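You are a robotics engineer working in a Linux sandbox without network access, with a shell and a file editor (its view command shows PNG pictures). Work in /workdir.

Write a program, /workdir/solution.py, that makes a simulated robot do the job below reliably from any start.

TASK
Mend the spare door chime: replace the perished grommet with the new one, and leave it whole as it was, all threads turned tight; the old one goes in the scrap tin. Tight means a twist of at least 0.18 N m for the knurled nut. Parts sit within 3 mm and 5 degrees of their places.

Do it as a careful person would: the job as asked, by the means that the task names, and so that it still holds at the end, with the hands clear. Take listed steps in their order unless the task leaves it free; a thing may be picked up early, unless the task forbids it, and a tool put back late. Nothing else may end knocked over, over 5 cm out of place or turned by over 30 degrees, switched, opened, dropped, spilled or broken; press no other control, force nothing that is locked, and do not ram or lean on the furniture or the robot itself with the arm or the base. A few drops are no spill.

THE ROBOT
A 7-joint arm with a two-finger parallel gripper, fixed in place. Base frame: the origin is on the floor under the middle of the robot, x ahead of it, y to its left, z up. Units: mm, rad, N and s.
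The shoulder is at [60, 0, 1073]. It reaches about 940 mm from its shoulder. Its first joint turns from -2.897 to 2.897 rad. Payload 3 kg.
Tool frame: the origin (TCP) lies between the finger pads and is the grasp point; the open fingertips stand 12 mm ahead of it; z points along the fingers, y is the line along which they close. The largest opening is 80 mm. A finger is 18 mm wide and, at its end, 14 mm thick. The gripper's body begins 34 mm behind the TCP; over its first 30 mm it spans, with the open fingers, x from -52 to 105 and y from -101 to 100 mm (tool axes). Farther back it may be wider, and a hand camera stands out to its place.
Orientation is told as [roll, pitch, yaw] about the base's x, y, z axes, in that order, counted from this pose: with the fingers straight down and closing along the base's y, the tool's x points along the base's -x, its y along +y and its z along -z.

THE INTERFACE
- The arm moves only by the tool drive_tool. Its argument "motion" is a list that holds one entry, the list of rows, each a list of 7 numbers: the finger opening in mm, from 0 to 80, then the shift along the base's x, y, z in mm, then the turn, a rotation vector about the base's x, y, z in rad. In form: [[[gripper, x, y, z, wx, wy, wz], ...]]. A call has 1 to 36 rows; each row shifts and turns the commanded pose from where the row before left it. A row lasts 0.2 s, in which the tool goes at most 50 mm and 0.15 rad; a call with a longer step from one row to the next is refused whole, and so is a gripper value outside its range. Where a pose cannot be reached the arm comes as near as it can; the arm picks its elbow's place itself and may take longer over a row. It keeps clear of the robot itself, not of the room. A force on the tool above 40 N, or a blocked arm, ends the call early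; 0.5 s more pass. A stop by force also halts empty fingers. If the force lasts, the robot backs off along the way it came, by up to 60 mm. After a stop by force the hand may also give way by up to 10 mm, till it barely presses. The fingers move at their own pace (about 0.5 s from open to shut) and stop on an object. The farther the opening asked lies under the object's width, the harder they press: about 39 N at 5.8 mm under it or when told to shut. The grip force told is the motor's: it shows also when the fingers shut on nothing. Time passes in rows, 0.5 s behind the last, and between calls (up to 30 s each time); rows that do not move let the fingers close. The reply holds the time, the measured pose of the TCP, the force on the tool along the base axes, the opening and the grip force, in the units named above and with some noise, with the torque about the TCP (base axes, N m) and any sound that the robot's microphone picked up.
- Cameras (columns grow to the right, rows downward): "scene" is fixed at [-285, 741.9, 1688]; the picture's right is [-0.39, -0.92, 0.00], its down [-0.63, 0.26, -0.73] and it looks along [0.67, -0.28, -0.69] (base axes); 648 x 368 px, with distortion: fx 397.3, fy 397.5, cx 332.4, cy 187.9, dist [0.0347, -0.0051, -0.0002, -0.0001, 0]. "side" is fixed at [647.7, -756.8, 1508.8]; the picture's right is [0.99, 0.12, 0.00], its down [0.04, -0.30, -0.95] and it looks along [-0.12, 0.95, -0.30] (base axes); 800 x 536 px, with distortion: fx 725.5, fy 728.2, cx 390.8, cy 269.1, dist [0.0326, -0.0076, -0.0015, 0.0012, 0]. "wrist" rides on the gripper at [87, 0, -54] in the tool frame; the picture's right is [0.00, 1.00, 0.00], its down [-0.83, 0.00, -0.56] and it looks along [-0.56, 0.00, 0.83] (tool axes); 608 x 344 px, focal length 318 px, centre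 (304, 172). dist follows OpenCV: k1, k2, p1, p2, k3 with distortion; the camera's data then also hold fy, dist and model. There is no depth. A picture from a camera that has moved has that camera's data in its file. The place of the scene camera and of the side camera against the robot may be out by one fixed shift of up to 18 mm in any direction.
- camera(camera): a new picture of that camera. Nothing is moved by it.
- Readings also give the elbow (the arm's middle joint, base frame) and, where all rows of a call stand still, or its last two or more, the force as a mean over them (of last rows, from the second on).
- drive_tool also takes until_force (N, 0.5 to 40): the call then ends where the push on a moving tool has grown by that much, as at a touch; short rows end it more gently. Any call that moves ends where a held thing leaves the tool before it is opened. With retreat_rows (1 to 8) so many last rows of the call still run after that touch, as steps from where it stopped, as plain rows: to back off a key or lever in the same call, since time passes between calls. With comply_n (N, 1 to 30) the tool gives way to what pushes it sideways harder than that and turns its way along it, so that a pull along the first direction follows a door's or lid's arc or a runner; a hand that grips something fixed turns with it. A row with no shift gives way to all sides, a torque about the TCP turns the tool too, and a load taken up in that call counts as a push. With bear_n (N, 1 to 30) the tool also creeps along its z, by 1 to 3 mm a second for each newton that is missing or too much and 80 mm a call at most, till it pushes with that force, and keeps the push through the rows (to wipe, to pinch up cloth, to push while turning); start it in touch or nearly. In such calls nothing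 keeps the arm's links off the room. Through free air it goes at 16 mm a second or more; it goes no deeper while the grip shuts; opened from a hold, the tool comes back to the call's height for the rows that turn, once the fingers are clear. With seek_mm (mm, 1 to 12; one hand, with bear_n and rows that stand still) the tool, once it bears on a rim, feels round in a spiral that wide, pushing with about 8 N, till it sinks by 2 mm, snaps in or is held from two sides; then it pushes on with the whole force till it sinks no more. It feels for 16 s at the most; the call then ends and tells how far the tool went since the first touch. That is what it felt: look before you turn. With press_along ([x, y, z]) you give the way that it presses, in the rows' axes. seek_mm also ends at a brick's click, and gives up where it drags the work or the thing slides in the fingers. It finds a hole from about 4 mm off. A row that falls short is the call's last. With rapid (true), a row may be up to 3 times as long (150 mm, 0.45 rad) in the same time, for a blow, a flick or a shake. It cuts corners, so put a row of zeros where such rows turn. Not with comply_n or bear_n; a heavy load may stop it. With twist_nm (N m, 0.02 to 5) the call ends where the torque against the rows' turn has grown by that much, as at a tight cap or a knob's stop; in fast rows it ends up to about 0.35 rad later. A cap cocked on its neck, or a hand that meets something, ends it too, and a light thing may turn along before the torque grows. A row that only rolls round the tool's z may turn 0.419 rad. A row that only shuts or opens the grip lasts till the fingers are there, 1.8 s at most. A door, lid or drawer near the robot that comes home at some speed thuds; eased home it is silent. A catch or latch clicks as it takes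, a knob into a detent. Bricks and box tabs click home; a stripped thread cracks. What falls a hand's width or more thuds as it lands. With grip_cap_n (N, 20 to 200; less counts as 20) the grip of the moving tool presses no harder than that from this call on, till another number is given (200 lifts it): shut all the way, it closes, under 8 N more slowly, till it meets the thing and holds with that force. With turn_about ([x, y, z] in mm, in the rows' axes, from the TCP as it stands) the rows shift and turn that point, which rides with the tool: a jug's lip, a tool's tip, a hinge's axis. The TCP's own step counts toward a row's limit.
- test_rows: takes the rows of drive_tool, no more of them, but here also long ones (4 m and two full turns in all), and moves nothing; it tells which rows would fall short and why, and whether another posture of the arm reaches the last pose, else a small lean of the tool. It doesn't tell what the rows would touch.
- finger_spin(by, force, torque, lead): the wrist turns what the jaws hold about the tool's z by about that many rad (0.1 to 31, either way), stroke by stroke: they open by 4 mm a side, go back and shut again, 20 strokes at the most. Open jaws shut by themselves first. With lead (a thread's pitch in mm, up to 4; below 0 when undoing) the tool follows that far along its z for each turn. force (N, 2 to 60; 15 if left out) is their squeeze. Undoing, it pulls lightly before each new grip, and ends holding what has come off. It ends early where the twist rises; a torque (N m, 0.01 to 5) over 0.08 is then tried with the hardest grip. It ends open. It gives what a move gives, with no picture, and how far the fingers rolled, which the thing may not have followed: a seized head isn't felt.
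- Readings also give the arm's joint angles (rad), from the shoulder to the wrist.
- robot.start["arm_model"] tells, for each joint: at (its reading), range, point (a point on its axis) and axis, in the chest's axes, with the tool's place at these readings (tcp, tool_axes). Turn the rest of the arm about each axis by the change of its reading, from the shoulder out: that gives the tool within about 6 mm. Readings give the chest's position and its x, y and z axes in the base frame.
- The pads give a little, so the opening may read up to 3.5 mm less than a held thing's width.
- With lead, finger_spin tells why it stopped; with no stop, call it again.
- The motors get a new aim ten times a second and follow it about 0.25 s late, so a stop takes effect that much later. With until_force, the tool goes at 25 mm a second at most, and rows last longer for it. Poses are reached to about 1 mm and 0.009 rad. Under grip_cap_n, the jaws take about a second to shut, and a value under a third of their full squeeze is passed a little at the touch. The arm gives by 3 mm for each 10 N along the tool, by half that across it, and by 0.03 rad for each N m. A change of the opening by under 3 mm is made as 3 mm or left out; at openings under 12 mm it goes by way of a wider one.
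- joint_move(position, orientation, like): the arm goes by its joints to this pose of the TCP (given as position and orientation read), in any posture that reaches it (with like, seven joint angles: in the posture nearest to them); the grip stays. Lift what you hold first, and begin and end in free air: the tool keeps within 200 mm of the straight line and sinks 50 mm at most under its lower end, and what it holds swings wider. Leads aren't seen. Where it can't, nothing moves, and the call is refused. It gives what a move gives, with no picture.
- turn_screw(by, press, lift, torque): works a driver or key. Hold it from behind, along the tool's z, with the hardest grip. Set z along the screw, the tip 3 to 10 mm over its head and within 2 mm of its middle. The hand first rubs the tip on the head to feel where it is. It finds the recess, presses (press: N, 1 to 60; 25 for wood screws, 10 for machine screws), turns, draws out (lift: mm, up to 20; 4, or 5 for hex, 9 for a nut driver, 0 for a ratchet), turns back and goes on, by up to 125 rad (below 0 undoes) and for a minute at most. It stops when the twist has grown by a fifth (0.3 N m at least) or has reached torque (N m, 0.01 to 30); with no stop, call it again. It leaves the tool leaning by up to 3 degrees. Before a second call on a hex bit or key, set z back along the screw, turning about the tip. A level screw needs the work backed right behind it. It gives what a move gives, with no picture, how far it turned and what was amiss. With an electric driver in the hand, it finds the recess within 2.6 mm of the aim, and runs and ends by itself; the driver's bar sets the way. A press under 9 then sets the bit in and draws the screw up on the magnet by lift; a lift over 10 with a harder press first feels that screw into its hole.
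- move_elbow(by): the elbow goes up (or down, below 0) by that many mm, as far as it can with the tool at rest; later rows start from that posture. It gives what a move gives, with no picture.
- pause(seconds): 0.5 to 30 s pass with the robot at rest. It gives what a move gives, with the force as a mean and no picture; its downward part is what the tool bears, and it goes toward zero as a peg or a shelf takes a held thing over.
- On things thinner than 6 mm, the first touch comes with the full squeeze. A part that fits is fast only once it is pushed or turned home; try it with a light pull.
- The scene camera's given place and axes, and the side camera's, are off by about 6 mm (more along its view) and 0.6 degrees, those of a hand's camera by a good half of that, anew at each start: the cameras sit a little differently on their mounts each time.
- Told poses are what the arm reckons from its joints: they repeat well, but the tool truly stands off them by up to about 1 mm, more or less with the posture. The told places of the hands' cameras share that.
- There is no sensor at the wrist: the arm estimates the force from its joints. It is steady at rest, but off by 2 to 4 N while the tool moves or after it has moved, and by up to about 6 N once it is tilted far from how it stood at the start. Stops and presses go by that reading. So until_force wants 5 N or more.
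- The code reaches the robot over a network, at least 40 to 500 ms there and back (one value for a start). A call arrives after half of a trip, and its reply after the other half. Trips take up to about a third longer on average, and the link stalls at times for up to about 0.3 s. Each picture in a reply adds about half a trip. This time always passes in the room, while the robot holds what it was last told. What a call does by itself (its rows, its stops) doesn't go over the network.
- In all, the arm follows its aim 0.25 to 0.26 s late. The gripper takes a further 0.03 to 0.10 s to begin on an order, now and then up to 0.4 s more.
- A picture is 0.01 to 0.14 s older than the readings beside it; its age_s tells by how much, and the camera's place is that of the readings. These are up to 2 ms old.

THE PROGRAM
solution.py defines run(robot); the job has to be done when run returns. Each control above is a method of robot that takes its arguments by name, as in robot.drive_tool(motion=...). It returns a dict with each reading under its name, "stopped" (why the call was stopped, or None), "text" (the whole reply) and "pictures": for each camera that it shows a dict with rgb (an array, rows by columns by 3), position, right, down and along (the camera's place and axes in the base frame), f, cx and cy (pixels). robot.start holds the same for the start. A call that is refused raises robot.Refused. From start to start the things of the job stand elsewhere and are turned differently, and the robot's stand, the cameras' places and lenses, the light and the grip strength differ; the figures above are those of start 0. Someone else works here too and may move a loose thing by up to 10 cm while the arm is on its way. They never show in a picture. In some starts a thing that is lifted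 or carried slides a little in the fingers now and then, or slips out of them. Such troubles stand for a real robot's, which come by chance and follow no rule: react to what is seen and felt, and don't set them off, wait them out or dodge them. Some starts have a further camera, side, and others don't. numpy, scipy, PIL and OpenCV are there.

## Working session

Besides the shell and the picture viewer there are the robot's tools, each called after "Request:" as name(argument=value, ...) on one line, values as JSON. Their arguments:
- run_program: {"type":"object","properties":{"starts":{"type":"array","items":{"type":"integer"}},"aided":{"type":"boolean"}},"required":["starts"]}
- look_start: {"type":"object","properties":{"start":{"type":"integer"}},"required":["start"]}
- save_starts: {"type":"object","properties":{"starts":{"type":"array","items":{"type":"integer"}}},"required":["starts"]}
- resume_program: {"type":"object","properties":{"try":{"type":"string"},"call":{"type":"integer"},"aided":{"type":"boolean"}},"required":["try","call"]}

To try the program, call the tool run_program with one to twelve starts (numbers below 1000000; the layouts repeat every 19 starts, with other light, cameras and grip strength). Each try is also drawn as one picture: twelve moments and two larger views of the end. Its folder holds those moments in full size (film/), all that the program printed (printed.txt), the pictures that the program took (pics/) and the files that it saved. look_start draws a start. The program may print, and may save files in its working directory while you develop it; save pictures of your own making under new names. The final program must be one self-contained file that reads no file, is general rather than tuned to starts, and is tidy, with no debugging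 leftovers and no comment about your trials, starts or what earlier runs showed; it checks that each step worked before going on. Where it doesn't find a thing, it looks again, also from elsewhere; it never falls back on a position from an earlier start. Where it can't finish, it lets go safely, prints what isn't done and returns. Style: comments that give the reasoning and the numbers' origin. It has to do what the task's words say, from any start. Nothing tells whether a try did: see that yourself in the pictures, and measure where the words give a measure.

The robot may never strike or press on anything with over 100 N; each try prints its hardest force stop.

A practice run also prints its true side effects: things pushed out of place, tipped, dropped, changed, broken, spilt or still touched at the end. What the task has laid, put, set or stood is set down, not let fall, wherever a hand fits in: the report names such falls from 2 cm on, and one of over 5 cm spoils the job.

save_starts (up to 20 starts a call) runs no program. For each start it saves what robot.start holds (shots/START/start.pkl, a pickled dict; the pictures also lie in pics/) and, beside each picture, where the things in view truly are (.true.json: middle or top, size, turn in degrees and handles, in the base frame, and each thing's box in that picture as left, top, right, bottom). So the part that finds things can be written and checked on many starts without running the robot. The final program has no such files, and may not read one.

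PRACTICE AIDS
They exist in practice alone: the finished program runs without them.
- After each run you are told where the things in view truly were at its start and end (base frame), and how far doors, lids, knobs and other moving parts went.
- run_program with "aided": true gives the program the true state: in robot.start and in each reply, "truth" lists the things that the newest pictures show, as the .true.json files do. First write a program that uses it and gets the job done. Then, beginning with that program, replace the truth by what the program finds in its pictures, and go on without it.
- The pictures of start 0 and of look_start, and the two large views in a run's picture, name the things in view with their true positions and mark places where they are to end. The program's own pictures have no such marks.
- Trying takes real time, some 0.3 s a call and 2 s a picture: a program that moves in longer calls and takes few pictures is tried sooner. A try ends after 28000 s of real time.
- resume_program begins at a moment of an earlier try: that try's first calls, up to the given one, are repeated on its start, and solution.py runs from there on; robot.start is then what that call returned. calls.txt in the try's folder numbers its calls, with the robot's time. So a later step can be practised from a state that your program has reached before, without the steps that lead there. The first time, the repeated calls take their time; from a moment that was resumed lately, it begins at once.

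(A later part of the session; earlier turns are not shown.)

```bash
cd /workdir; grep -v '^#     miss' runs/020_start1/log.txt | sed -n '/== fit the new/,$p' | sed "s/{'grip_cap_n': 200}//; s/; the commanded pose now.*//; s/the force on the tool changed by as much as was asked/TOUCH/; s/{'until_force': \([0-9]*\).0}/u\1/" | grep -v "camera wrist" | awk '/== screw the nut/{n=1} {if(n==0 || $0 !~ /drive_ 1 t/) print}' | cut -c1-170
```

```text
== fit the new grommet call 231
  go [  97.16 -115.89   60.24] 45 0
# 233 drive_ 10 t 478.8 [  97.  -115.7   60.1] F [0.0, -1.0, 1.0] Tz 0.12 w 36.2  
# 234 drive_ 2 t 480.0 [  97.  -115.7   60. ] F [-0.2, -0.8, 0.9] Tz 0.11 w 36.2  
# 235 drive_ 1 t 481.0 [  97.  -115.7   60. ] F [0.2, -1.0, 0.9] Tz 0.11 w 36.2  
  still new grommet True rating 0.75 [  96.34 -116.66   17.5 ] true-est [0.4 0.8 0. ] tilt 0 yaw -156
# 237 drive_ 1 t 482.6 [  96.5 -115.9   40.2] F [-0.2, -1.5, 0.9] Tz 0.14 w 36.2  
# 238 drive_ 4 t 484.2 [  96.7 -116.4   25.1] F [-0.3, -2.0, -0.3] Tz 0.11 w 36.2 u6 
# 239 drive_ 1 t 485.2 [  96.7 -116.2   25.3] F [-0.3, -1.9, -0.6] Tz 0.11 w 36.2  
  still new grommet True rating 0.63 [  95.84 -117.08   17.5 ] true-est [0.9 1.2 0. ] tilt 0 yaw -156
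# 241 drive_ 4 t 488.0 [  96.7 -116.2   25.3] F [-0.5, -2.0, -0.4] Tz 0.11 w 21.8 {'grip_cap_n': 20} 
# 242 drive_ 7 t 490.2 [  96.3 -116.4   44.7] F [-0.3, -0.9, 1.3] Tz 0.04 w 21.8  
  go [-46.24 -41.14  77.32] 90 0
# 243 drive_ 1 t 491.2 [  96.3 -116.6   47.1] F [0.0, -0.7, 1.3] Tz 0.18 w 21.8  
# 244 drive_ 10 t 494.0 [-45.5 -41.   76.9] F [0.5, -0.4, 0.3] Tz 0.13 w 21.8  
# 245 drive_ 1 t 495.1 [-45.4 -41.1  77.1] F [0.9, -0.5, 0.1] Tz 0.13 w 21.8  
  hold new grommet  still 0.48 [ 1.2 -0.   7.3] 0.5 moved 0.48 [ 1.2 -0.   6.4] -2.6 TRUE [-0.4  0.2  6.6] tilt 0 yaw -111 (hand yaw 90 tilt -0 w 21.8)
# 247 drive_ 3 t 497.1 [-46.5 -41.1  73.2] F [1.4, 0.0, 0.7] Tz 0.21 w 21.8 u6 
# 248 drive_ 2 t 498.2 [-46.6 -41.1  70.8] F [1.0, -0.3, 1.8] Tz 0.15 w 21.8 u6 
# 249 drive_ 2 t 499.5 [-46.8 -41.1  68.4] F [0.3, -0.9, 1.4] Tz 0.21 w 21.8 u6 
# 250 drive_ 2 t 500.7 [-45.6 -41.7  66.5] F [-0.7, -0.3, -0.1] Tz 0.08 w 21.8 u6 
# 251 drive_ 19 t 502.8 [-46.  -41.2  59.9] F [-1.0, -1.5, 0.5] Tz 0.09 w 21.8 u6 stopped in row 6: TOUCH
# 252 drive_ 1 t 503.8 [-46.  -41.2  59.9] F [-1.0, -1.1, 0.1] Tz 0.09 w 21.8  
  hold new grommet  still 0.48 [1.2 0.  7.6] -0.0 moved 0.51 [1.2 0.  6.4] -2.6 TRUE [0.1 0.3 6.4] tilt 0 yaw -112 (hand yaw 90 tilt -0 w 21.8)
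# 254 drive_ 2 t 508.9 [-46.4 -42.5  34.7] F [-0.7, -0.6, 0.9] Tz 0.04 w 23.5 {'bear_n': 8, 'seek_mm': 4} the tool went since the first touch: [-0.7, -0.8, -24.8] | stopp
# 255 drive_ 4 t 510.5 [-46.4 -42.4  34.7] F [-0.1, 0.3, 0.7] Tz -0.01 w 23.5 u8 stopped in row 4: TOUCH
# 256 drive_ 2 t 511.9 [-46.4 -42.4  34.7] F [0.0, 0.1, 0.1] Tz -0.01 w 35.5  
  check_home new grommet seen [-46.19 -43.4   27.5 ] [-46.24 -42.36  27.5 ]
  go [-46.  -42.   69.8] 90 0
# 257 drive_ 1 t 513.0 [-46.  -42.7  54.3] F [0.8, -0.3, -0.7] Tz -0.02 w 35.5  
# 258 drive_ 1 t 514.0 [-45.9 -42.2  69.4] F [0.2, -1.2, -0.5] Tz 0.13 w 35.5  
# 259 drive_ 2 t 515.2 [-45.9 -42.   69.6] F [0.1, -1.1, 0.2] Tz 0.19 w 35.5  
# 260 drive_ 1 t 516.2 [-45.9 -42.   69.6] F [0.2, -1.1, 0.1] Tz 0.19 w 35.5  
  still new grommet True rating 0.74 [-46.23 -43.29  27.5 ] true-est [-0.8  1.2  1. ] tilt 0 yaw -111
== put the tone bar back call 261
  go [ -61.48 -132.66   71.8 ] 180 0
# 263 drive_ 16 t 521.0 [ -61.1 -132.7   71.8] F [-0.1, -0.1, -0.4] Tz 0.16 w 35.5  
# 264 drive_ 2 t 522.5 [ -61.1 -132.7   71.8] F [-0.2, -0.6, 0.2] Tz 0.11 w 26.6  
# 265 drive_ 1 t 523.5 [ -61.1 -132.7   71.8] F [-0.3, -0.7, 0.2] Tz 0.1 w 26.6  
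  still long bar True rating 0.59 [ -35.65 -132.59   27.  ] true-est [-1.2  0.1  0.5] tilt 0 yaw 0
# 267 drive_ 1 t 525.0 [ -61.4 -132.5   51.9] F [-0.3, -0.4, -0.4] Tz 0.17 w 26.6  
# 268 drive_ 4 t 526.6 [ -60.9 -132.2   37. ] F [-0.9, 0.1, 0.5] Tz 0.12 w 26.6 u6 
# 269 drive_ 1 t 527.6 [ -61.  -132.2   37.1] F [-1.0, -0.2, 0.4] Tz 0.12 w 26.6  
  still long bar True rating 0.53 [ -35.87 -132.53   27.  ] true-est [-1.   0.   0.5] tilt 0 yaw 0
# 271 drive_ 2 t 529.6 [ -61.  -132.2   37.1] F [-1.1, -0.3, 0.3] Tz 0.13 w 18.7  
# 272 drive_ 7 t 531.8 [ -61.5 -132.5   56.7] F [-0.6, -0.9, 0.3] Tz 0.12 w 18.7  
  go [-24.86 -41.73  77.12] 180 0
# 273 drive_ 6 t 533.8 [-25.1 -41.8  77.2] F [-0.8, -1.2, 0.5] Tz -0.01 w 18.7  
# 274 drive_ 1 t 534.8 [-24.7 -41.9  77.2] F [-0.8, -1.2, -0.1] Tz -0.03 w 18.7  
  hold long bar  still 0.53 [25.2 -0.  10.9] -0.1 moved 0.53 [24.9 -0.  11.1] 0.2 TRUE [24.4 -0.1  9.6] tilt 0 yaw -1 (hand yaw 180 tilt -0 w 18.7)
# 276 drive_ 3 t 536.8 [-24.9 -41.6  72.9] F [0.6, -0.4, 0.8] Tz 0.03 w 18.7 u6 
# 277 drive_ 2 t 538.0 [-24.9 -41.6  70.3] F [-0.7, -0.5, 0.5] Tz 0.13 w 18.7 u6 
# 278 drive_ 2 t 539.2 [-25.1 -41.5  67.8] F [-1.4, 0.3, 1.3] Tz 0.08 w 18.7 u6 
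# 279 drive_ 2 t 540.4 [-24.9 -41.6  66.8] F [-1.6, -0.5, 0.8] Tz 0.11 w 18.7 u6 
# 280 drive_ 14 t 544.0 [-24.5 -40.8  45.9] F [-0.9, -0.9, 0.2] Tz 0.23 w 18.7 u6 stopped in row 14: TOUCH
# 281 drive_ 2 t 545.4 [-24.4 -40.9  45.8] F [-0.3, -0.7, -0.5] Tz 0.24 w 26.9  
  check_home long bar seen [ -0.03 -41.85  36.  ] [  0.28 -41.73  36.  ]
  go [-26.  -42.   80.5] 180 0
# 282 drive_ 1 t 546.4 [-24.4 -42.   66.8] F [-1.0, -0.8, 1.3] Tz -0.09 w 26.9  
# 283 drive_ 1 t 547.4 [-25.2 -41.6  80. ] F [-1.2, -1.4, -0.2] Tz 0.22 w 26.9  
# 284 drive_ 2 t 548.6 [-25.4 -41.6  79.8] F [-1.3, -1.4, 0.2] Tz 0.22 w 26.9  
# 285 drive_ 1 t 549.6 [-25.4 -41.6  79.9] F [-1.1, -1.4, 0.2] Tz 0.23 w 26.9  
  still long bar True rating 0.53 [  0.89 -41.57  36.  ] true-est [-1.2 -0.3  0.5] tilt 0 yaw 0
== press the first keeper cap on call 286
  go [-168.29  -99.6    47.8 ] 90 0
# 288 drive_ 16 t 554.5 [-167.9  -99.2   47.4] F [0.6, -1.9, 2.1] Tz 0.29 w 26.9  
# 289 drive_ 2 t 555.8 [-168.   -99.1   47.3] F [0.6, -1.9, 2.0] Tz 0.27 w 26.9  
# 290 drive_ 1 t 556.8 [-168.   -99.1   47.4] F [0.5, -1.7, 1.9] Tz 0.27 w 26.9  
  still keeper cap True rating 0.72 [-167.93  -99.64    7.  ] true-est [-1.2  1.4  0.5] tilt 0 yaw 0
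# 292 drive_ 1 t 558.3 [-167.5  -99.7   28. ] F [0.7, -0.8, 1.2] Tz 0.15 w 26.9  
# 293 drive_ 4 t 559.9 [-167.3  -99.3   12.7] F [-1.0, 0.2, 0.8] Tz 0.22 w 26.9 u6 
# 294 drive_ 1 t 560.9 [-167.3  -99.3   12.7] F [-1.1, 0.0, 0.6] Tz 0.21 w 26.9  
  still keeper cap True rating 0.64 [-168.12 -100.32    7.  ] true-est [-1.   2.   0.5] tilt 0 yaw 0
# 296 drive_ 2 t 562.9 [-167.3  -99.3   12.7] F [-0.6, 0.0, 0.5] Tz 0.21 w 16.1  
# 297 drive_ 7 t 565.1 [-167.5  -99.7   32.7] F [-0.5, -1.1, 0.9] Tz 0.21 w 16.1  
  go [-46.35 -42.87  76.72] 90 0
# 298 drive_ 1 t 566.1 [-167.8  -99.7   34.8] F [-0.1, -1.3, 1.1] Tz 0.08 w 16.1  
# 299 drive_ 8 t 568.5 [-46.5 -42.7  76.9] F [-0.9, 0.6, 0.5] Tz 0.16 w 16.1  
# 300 drive_ 1 t 569.5 [-46.4 -42.5  76.6] F [-0.4, 0.5, 0.3] Tz 0.1 w 16.3  
  hold keeper cap  still 0.51 [1.1 0.  6. ] 0.7 moved 0.51 [1.1 0.  6. ] 0.8 TRUE [-1.8  0.6  5.1] tilt 0 yaw 0 (hand yaw 90 tilt -0 w 16.3)
# 302 drive_ 3 t 571.5 [-46.4 -42.6  72.3] F [-0.4, -0.1, 0.3] Tz 0.17 w 16.3 u6 
# 303 drive_ 2 t 572.6 [-46.4 -43.   69.6] F [-0.4, -0.6, 0.6] Tz 0.08 w 16.3 u6 
# 304 drive_ 2 t 573.9 [-46.2 -43.   67.8] F [0.3, -0.9, 0.8] Tz -0.01 w 16.3 u6 
# 305 drive_ 2 t 575.1 [-46.3 -42.8  65.7] F [-0.2, -0.6, 1.3] Tz 0.06 w 16.3 u6 
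# 306 drive_ 10 t 577.6 [-46.4 -43.   53.3] F [-0.4, -0.6, 1.3] Tz 0.11 w 16.3 u6 stopped in row 9: TOUCH
# 307 drive_ 2 t 579.0 [-46.4 -43.   53.4] F [-0.5, -0.4, 1.0] Tz 0.12 w 26.2  
  go [-46. -42.  77.] 90 0
# 308 drive_ 1 t 580.0 [-46.3 -43.1  77.3] F [-0.2, -1.6, 0.2] Tz 0.19 w 26.2  
# 309 drive_ 1 t 581.0 [-45.6 -41.5  77.2] F [-1.0, -0.5, 0.3] Tz 0.1 w 26.2  
# 310 drive_ 2 t 582.4 [-45.6 -41.6  77.1] F [-1.2, -0.5, 0.0] Tz 0.1 w 0.0  
# 311 drive_ 9 t 584.7 [-45.6 -42.   67.4] F [-0.3, -2.1, 2.3] Tz 0.27 w 0.0 u6 stopped in row 7: TOUCH
# 312 drive_ 1 t 585.7 [-45.6 -42.   67.3] F [-0.7, -2.6, 6.0] Tz 0.27 w 0.0  
# 313 drive_ 1 t 586.7 [-45.6 -42.   67.3] F [-0.9, -3.0, 7.3] Tz 0.27 w 0.0  
# 314 drive_ 1 t 587.7 [-45.6 -42.   67.2] F [-1.4, -3.7, 9.3] Tz 0.27 w 0.0  
# 315 drive_ 1 t 588.7 [-45.6 -42.   67.2] F [-2.2, -4.6, 12.5] Tz 0.28 w 0.0  
# 316 drive_ 1 t 589.7 [-45.8 -42.   67.1] F [-2.8, -5.5, 14.6] Tz 0.27 w 0.0  
# 317 drive_ 1 t 590.7 [-45.8 -42.   67. ] F [-3.3, -6.6, 18.0] Tz 0.27 w 0.0  
# 318 drive_ 1 t 591.7 [-45.8 -42.   66.9] F [-3.8, -7.0, 19.7] Tz 0.27 w 0.0  
# 319 drive_ 1 t 592.8 [-45.7 -42.2  66. ] F [-4.0, -7.8, 21.1] Tz 0.22 w 0.0  heard: snap
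  check_home keeper cap seen [-45.77 -43.4   46.  ] [-46.35 -43.94  46.  ]
  go [-46.  -42.   86.8] 90 0
# 320 drive_ 1 t 593.7 [-45.8 -42.1  76.8] F [-0.9, -0.6, 0.4] Tz 0.1 w 0.0  
# 321 drive_ 1 t 594.8 [-45.8 -42.3  86.8] F [-0.9, 0.1, 0.9] Tz 0.15 w 0.0  
# 322 drive_ 2 t 596.2 [-46.  -41.8  86.7] F [-1.8, 0.9, 0.7] Tz 0.23 w 25.9  
# 323 drive_ 1 t 597.2 [-46.  -41.8  86.7] F [-1.7, 0.9, 0.4] Tz 0.23 w 25.9  
  still keeper cap True rating 0.73 [-45.98 -43.27  46.  ] true-est [-1.   1.2  0.5] tilt 0 yaw 0
== press the second keeper cap on call 324
  go [ 168.53 -131.6    47.8 ] 90 0
# 326 drive_ 6 t 600.1 [ 168.8 -132.1   47.3] F [-2.3, -1.1, 0.8] Tz 0.28 w 25.9  
# 327 drive_ 2 t 601.3 [ 168.5 -131.8   47.5] F [-1.9, -1.7, 0.9] Tz 0.17 w 25.9  
# 328 drive_ 1 t 602.3 [ 168.5 -131.8   47.5] F [-2.1, -1.5, 0.8] Tz 0.17 w 25.9  
  still keeper cap True rating 0.73 [ 168.47 -131.32    7.  ] true-est [-0.9  1.5  0.5] tilt 0 yaw 0
# 330 drive_ 1 t 603.8 [ 168.8 -131.2   27.6] F [1.5, -0.3, 0.5] Tz 0.13 w 25.9  
# 331 drive_ 4 t 605.4 [ 168.7 -130.9   12.9] F [-0.2, -1.9, 1.5] Tz 0.06 w 25.9 u6 
# 332 drive_ 1 t 606.4 [ 168.7 -130.9   13. ] F [-0.2, -1.8, 1.4] Tz 0.07 w 25.9  
  still keeper cap True rating 0.69 [ 168.24 -132.43    7.  ] true-est [-0.7  2.6  0.5] tilt 0 yaw 0
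# 334 drive_ 2 t 608.4 [ 168.7 -130.9   13. ] F [0.0, -1.9, 1.5] Tz 0.07 w 16.1  
# 335 drive_ 7 t 610.6 [ 168.7 -130.8   32.9] F [0.9, -1.9, 0.1] Tz 0.05 w 16.1  
  go [ 45.62 -42.4   77.03] 90 0
# 336 drive_ 1 t 611.6 [ 168.9 -130.7   34.9] F [-0.3, -0.8, -0.1] Tz 0.1 w 16.1  
# 337 drive_ 9 t 614.2 [ 45.7 -41.7  76.3] F [-0.8, -0.1, 0.4] Tz 0.16 w 16.1  
# 338 drive_ 1 t 615.2 [ 45.9 -42.1  76.8] F [0.1, -0.3, 0.0] Tz 0.17 w 16.1  
  hold keeper cap  still 0.48 [1.5 0.  5.9] 0.6 moved 0.49 [ 1.5 -0.  17.2] 3.7 TRUE [-1.7  1.   5.3] tilt 0 yaw 0 (hand yaw 90 tilt -0 w 16.1)
# 340 drive_ 3 t 617.1 [ 45.9 -41.8  73.1] F [0.9, -0.7, 0.6] Tz 0.07 w 16.1 u6 
# 341 drive_ 2 t 618.4 [ 45.7 -42.4  70.3] F [1.1, -0.9, 0.7] Tz 0.08 w 16.1 u6 
# 342 drive_ 2 t 619.6 [ 45.9 -42.5  67.9] F [0.3, -0.9, 0.7] Tz 0.11 w 16.1 u6 
# 343 drive_ 2 t 620.8 [ 45.6 -42.2  65.6] F [-0.2, -0.6, 0.4] Tz 0.13 w 16.1 u6 
# 344 drive_ 10 t 622.8 [ 45.6 -42.7  59.5] F [-0.2, -2.4, 0.1] Tz 0.0 w 16.1 u6 stopped in row 6: TOUCH
# 345 drive_ 1 t 623.8 [ 45.6 -42.5  59.8] F [0.1, -2.0, 0.1] Tz 0.01 w 16.1  
  hold keeper cap  still 0.61 [1.5 0.  6.1] 0.5 moved 0.61 [1.5 0.  6.1] 0.5 TRUE [-1.4  0.   5.3] tilt 0 yaw 0 (hand yaw 90 tilt -0 w 16.1)
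# 347 drive_ 2 t 630.8 [ 45.9 -43.5  53.6] F [0.1, 0.9, 1.2] Tz 0.15 w 16.1 {'bear_n': 8, 'seek_mm': 4} the tool went since the first touch: [-0.4, -0.9, 0.1] | stopped i
# 348 drive_ 4 t 632.5 [ 46.1 -43.   53.6] F [-1.4, -0.6, 0.8] Tz 0.1 w 16.1 u8 stopped in row 4: TOUCH
# 349 drive_ 2 t 634.0 [ 46.  -43.   53.6] F [-1.0, -0.3, 0.0] Tz 0.1 w 26.2  
  go [ 46. -42.  77.] 90 0
# 350 drive_ 1 t 635.0 [ 46.4 -43.5  76.6] F [-1.1, -1.0, 0.6] Tz 0.05 w 26.2  
# 351 drive_ 1 t 636.0 [ 46.6 -42.3  76.7] F [-0.2, 0.0, 0.3] Tz 0.02 w 26.2  
# 352 drive_ 2 t 637.4 [ 46.6 -42.3  76.7] F [-0.2, -0.1, 0.2] Tz 0.02 w 0.0  
# 353 drive_ 9 t 639.7 [ 46.8 -42.1  67.3] F [-1.4, -0.4, 0.8] Tz 0.18 w 0.0 u6 stopped in row 7: TOUCH
# 354 drive_ 1 t 640.7 [ 46.6 -42.5  67.3] F [-0.2, -0.1, 4.1] Tz 0.18 w 0.0  
# 355 drive_ 1 t 641.7 [ 46.6 -42.4  67.2] F [-1.6, -0.6, 6.0] Tz 0.18 w 0.0  
# 356 drive_ 1 t 642.7 [ 46.6 -42.   67.2] F [-1.8, -0.8, 7.5] Tz 0.18 w 0.0  
# 357 drive_ 1 t 643.7 [ 46.5 -41.9  67.1] F [-1.1, -1.2, 10.8] Tz 0.19 w 0.0  
# 358 drive_ 1 t 644.7 [ 46.4 -41.8  67.1] F [-3.6, -2.7, 13.1] Tz 0.18 w 0.0  
# 359 drive_ 1 t 645.7 [ 46.4 -41.8  67. ] F [-2.4, -2.8, 16.3] Tz 0.19 w 0.0  
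# 360 drive_ 1 t 646.7 [ 46.5 -41.8  66.9] F [-5.0, -4.3, 18.6] Tz 0.19 w 0.0  
# 361 drive_ 1 t 647.8 [ 46.6 -42.2  66. ] F [-5.6, -5.6, 19.9] Tz 0.18 w 0.0  heard: snap
  check_home keeper cap seen [ 45.88 -43.22  46.  ] [ 45.62 -43.9   46.  ]
  go [ 46.  -42.   86.8] 90 0
# 362 drive_ 1 t 648.8 [ 46.8 -42.7  76.2] F [-0.3, -0.4, -0.2] Tz 0.05 w 0.0  
# 363 drive_ 1 t 649.8 [ 46.4 -42.3  86.7] F [-0.8, -0.4, 0.0] Tz 0.2 w 0.0  
# 364 drive_ 2 t 651.2 [ 46.4 -42.3  86.7] F [-0.8, -0.5, 0.3] Tz 0.2 w 25.9  
# 365 drive_ 1 t 652.2 [ 46.3 -42.2  86.7] F [-0.9, -0.5, 0.1] Tz 0.19 w 25.9  
  still keeper cap True rating 0.72 [ 45.61 -43.11  46.  ] true-est [-0.7  1.3  0.5] tilt 0 yaw 0
== put the cover back call 366
  go [200.28   0.32  95.5 ] 90 0
# 368 drive_ 4 t 654.6 [200.4   0.1  95.8] F [-0.8, -0.7, 1.0] Tz 0.01 w 25.9  
# 369 drive_ 2 t 656.0 [200.7  -0.   95.5] F [-0.9, -1.3, 0.4] Tz -0.06 w 49.9  
# 370 drive_ 1 t 657.1 [200.7  -0.   95.5] F [-0.9, -1.2, 0.5] Tz -0.06 w 49.9  
  still cover True rating 0.72 [200.29   1.19  30.  ] true-est [-0.6 -0.8  0.5] tilt 0 yaw -90
# 372 drive_ 1 t 658.6 [200.2   1.5  74.7] F [0.0, -0.8, 1.0] Tz -0.05 w 49.9  
# 373 drive_ 4 t 660.3 [200.2   1.5  60.5] F [-0.9, -0.6, 1.4] Tz 0.1 w 49.9 u6 
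# 374 drive_ 1 t 661.3 [200.1   1.4  60.6] F [-1.1, -0.8, 1.5] Tz 0.11 w 49.9  
  still cover True rating 0.59 [200.     0.37  30.  ] true-est [-0.3  0.   0.5] tilt 0 yaw -90
# 376 drive_ 2 t 663.2 [200.9   1.   60.6] F [-1.5, -1.0, 2.6] Tz 0.13 w 39.8  
# 377 drive_ 7 t 665.4 [200.4   0.4  80.4] F [0.4, 0.4, -0.5] Tz 0.25 w 39.8  
  go [ -1.24   0.45 119.62] 180 0
# 378 drive_ 3 t 666.8 [200.7   0.5 137.7] F [-0.5, -0.5, -1.2] Tz -0.05 w 39.8  
# 379 drive_ 18 t 671.2 [ -0.7   0.6 155.6] F [0.2, 0.2, 0.4] Tz 0.08 w 39.8  
# 380 drive_ 2 t 672.4 [ -0.9   0.2 119.3] F [0.0, 0.0, 0.0] Tz 0.21 w 39.8  
# 381 drive_ 1 t 673.4 [ -0.9   0.3 119.7] F [0.1, -0.1, -0.4] Tz 0.22 w 39.8  
  hold cover  still 0.60 [ 0.7  0.  30.8] 0.8 moved 0.61 [ 1.7  0.  31.8] -1.1 TRUE [ 0.6 -0.2 30.2] tilt 0 yaw 0 (hand yaw 180 tilt -0 w 39.8)
# 383 drive_ 3 t 675.5 [ -0.8   0.9 115. ] F [-0.7, -0.4, -0.3] Tz 0.07 w 39.8 u6 
# 384 drive_ 2 t 676.7 [ -0.9   0.2 112.6] F [-2.2, -1.6, -0.8] Tz 0.06 w 39.8 u6 
# 385 drive_ 2 t 677.9 [ -1.4  -0.  110.3] F [-1.3, -0.8, -0.5] Tz 0.21 w 39.8 u6 
# 386 drive_ 2 t 679.1 [ -1.1   0.  108.6] F [-1.2, -1.0, -0.1] Tz 0.25 w 39.8 u6 
# 387 drive_ 20 t 684.0 [-1.4  0.8 75.6] F [-0.3, -1.1, -0.2] Tz 0.22 w 39.8 u6 stopped in row 20: TOUCH
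# 388 drive_ 2 t 685.5 [-1.4  0.8 75.6] F [-0.3, -0.9, 0.0] Tz 0.21 w 49.9  
  check_home cover seen [-1.01 -0.01 45.  ] [-0.64  0.45 45.  ]
  go [ -0.    0.  110.5] 180 0
# 389 drive_ 1 t 686.5 [-1.8  0.  96.3] F [-1.4, -1.0, 0.8] Tz 0.2 w 49.9  
# 390 drive_ 1 t 687.5 [  0.3  -1.1 109.7] F [0.4, -1.0, -0.5] Tz 0.16 w 49.9  
# 391 drive_ 2 t 688.7 [  0.1  -0.5 110. ] F [0.0, -1.6, -0.4] Tz 0.1 w 49.9  
# 392 drive_ 1 t 689.7 [  0.1  -0.5 110. ] F [-0.1, -1.6, -0.2] Tz 0.1 w 49.9  
  still cover True rating 0.75 [-0.86  0.77 45.  ] true-est [-0.3  0.4  0.5] tilt 0 yaw 0
== screw the nut on tight call 393
  go [-167.58  -51.56   47.8 ] 60 0
# 395 drive_ 18 t 695.2 [-167.3  -52.    62.5] F [-0.2, 0.2, 0.7] Tz 0.16 w 49.9  
# 397 drive_ 2 t 697.6 [-167.1  -51.7   47.8] F [-1.1, -0.8, 0.8] Tz 0.17 w 36.0  
  still knurled nut True rating 0.67 [-167.8   -51.58    7.5 ] true-est [-0.1 -0.   2. ] tilt 0 yaw -25
# 401 drive_ 4 t 701.8 [-167.7  -52.4   12.6] F [-1.5, -1.4, 1.7] Tz 0.17 w 36.0 u6 
  still knurled nut True rating 0.58 [-167.54  -51.96    7.5 ] true-est [-0.3  0.4  2. ] tilt 0 yaw -25
# 404 drive_ 2 t 704.7 [-167.5  -52.1   12.6] F [-1.6, -0.5, -0.3] Tz 0.25 w 25.2  
# 405 drive_ 7 t 706.9 [-167.3  -52.3   32.4] F [-1.9, -1.0, 0.0] Tz 0.17 w 25.2  
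  go [ -0.47  -0.18 111.62] 90 0
# 407 drive_ 11 t 710.9 [ -0.4  -0.7 111.3] F [0.0, -0.4, -1.1] Tz 0.05 w 25.2  
  hold knurled nut  still 0.65 [-0.1  0.   5.1] -1.1 moved 0.65 [-0.1 -0.   5.1] -1.1 TRUE [-0.6  0.9  3.7] tilt 0 yaw 5 (hand yaw 90 tilt -0 w 25.2)
# 410 drive_ 3 t 713.9 [ -0.4  -0.8 107. ] F [-0.4, 0.1, -0.6] Tz 0.02 w 25.2 u6 
# 411 drive_ 2 t 715.1 [ -0.5   0.9 104.6] F [-0.9, -1.6, 0.5] Tz 0.05 w 25.2 u6 
# 412 drive_ 2 t 716.3 [ -0.2  -0.5 102.9] F [-1.5, -1.1, 1.6] Tz 0.03 w 25.2 u6 
# 413 drive_ 2 t 717.5 [ -0.5  -0.3 101. ] F [-1.9, -1.5, 1.1] Tz 0.05 w 25.2 u6 
# 414 drive_ 8 t 719.4 [-0.5 -0.4 93.6] F [-0.5, 0.0, -0.8] Tz 0.13 w 25.2 u6 stopped in row 5: TOUCH
# 415 drive_ 2 t 720.6 [-0.5 -0.4 93.5] F [-0.3, -0.5, 0.5] Tz 0.23 w 36.2  
# 416 drive_ 2 t 721.8 [-0.5 -0.4 93.6] F [-0.4, -0.7, 0.4] Tz 0.24 w 36.2  
# 418 finger  t 772.1 [-0.6  0.4 93.1] F [-1.1, -0.6, -0.6] Tz 0.16 w 40.6 {'by': 12.6, 'lead': np.float64(1.0), 'force': 15} fingers rolled: 12.601 | strokes: 6
# 419 drive_ 2 t 773.3 [-0.6  0.4 93.1] F [-1.2, -0.7, -0.4] Tz 0.16 w 36.5  
# 421 finger  t 823.6 [-0.6  0.1 89.9] F [-0.2, -1.1, 0.2] Tz 0.24 w 40.6 {'by': 12.6, 'lead': np.float64(1.0), 'force': 15} fingers rolled: 12.601 | strokes: 6
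# 422 drive_ 2 t 824.8 [-0.6  0.1 89.9] F [-0.2, -1.4, -0.1] Tz 0.24 w 36.5  
# 424 finger  t 882.3 [-0.5  0.4 89.5] F [0.1, -0.6, 0.3] Tz 0.12 w 40.3 {'by': 12.6, 'lead': np.float64(1.0), 'force': 15} fingers rolled: 12.601 | strokes: 6
# 425 drive_ 2 t 883.7 [-0.6  0.5 89.6] F [0.8, -0.5, 0.6] Tz 0.07 w 36.2  
# 426 drive_ 2 t 885.0 [ 0.3  0.2 88.5] F [-1.0, -1.6, 0.4] Tz 0.05 w 36.2  
  twist 0.18
# 435 drive_ 2 t 894.4 [ 0.1 -0.5 88.5] F [-2.1, -2.0, 0.8] Tz 0.21 w 25.2  
# 436 drive_ 10 t 897.2 [-1.  -0.  88.5] F [-3.2, -1.5, -0.6] Tz 0.39 w 25.4  
  twist 0.44
# 445 drive_ 2 t 907.1 [-0.9  0.2 88.5] F [-1.0, -1.8, 0.5] Tz 0.16 w 36.2  
  check_home knurled nut seen [-0.14 -0.31 82.5 ] [-0.47 -0.08 82.5 ]
  go [  0.    0.  122.8] 90 0
# 447 drive_ 6 t 910.1 [ -0.2   0.4 122.9] F [0.4, -1.7, 0.5] Tz 0.11 w 36.2  
# 448 drive_ 2 t 911.3 [ -0.    0.4 122.8] F [0.3, -1.6, 0.1] Tz 0.08 w 36.2  
  still knurled nut True rating 0.67 [-0.37 -0.66 82.5 ] true-est [-0.8  0.5  2. ] tilt 0 yaw 5
# 451 drive_ 16 t 917.0 [ -0.1   0.  199.5] F [0.1, -0.9, 1.1] Tz 0.08 w 36.2 u15 
!! The chime is mended.
```

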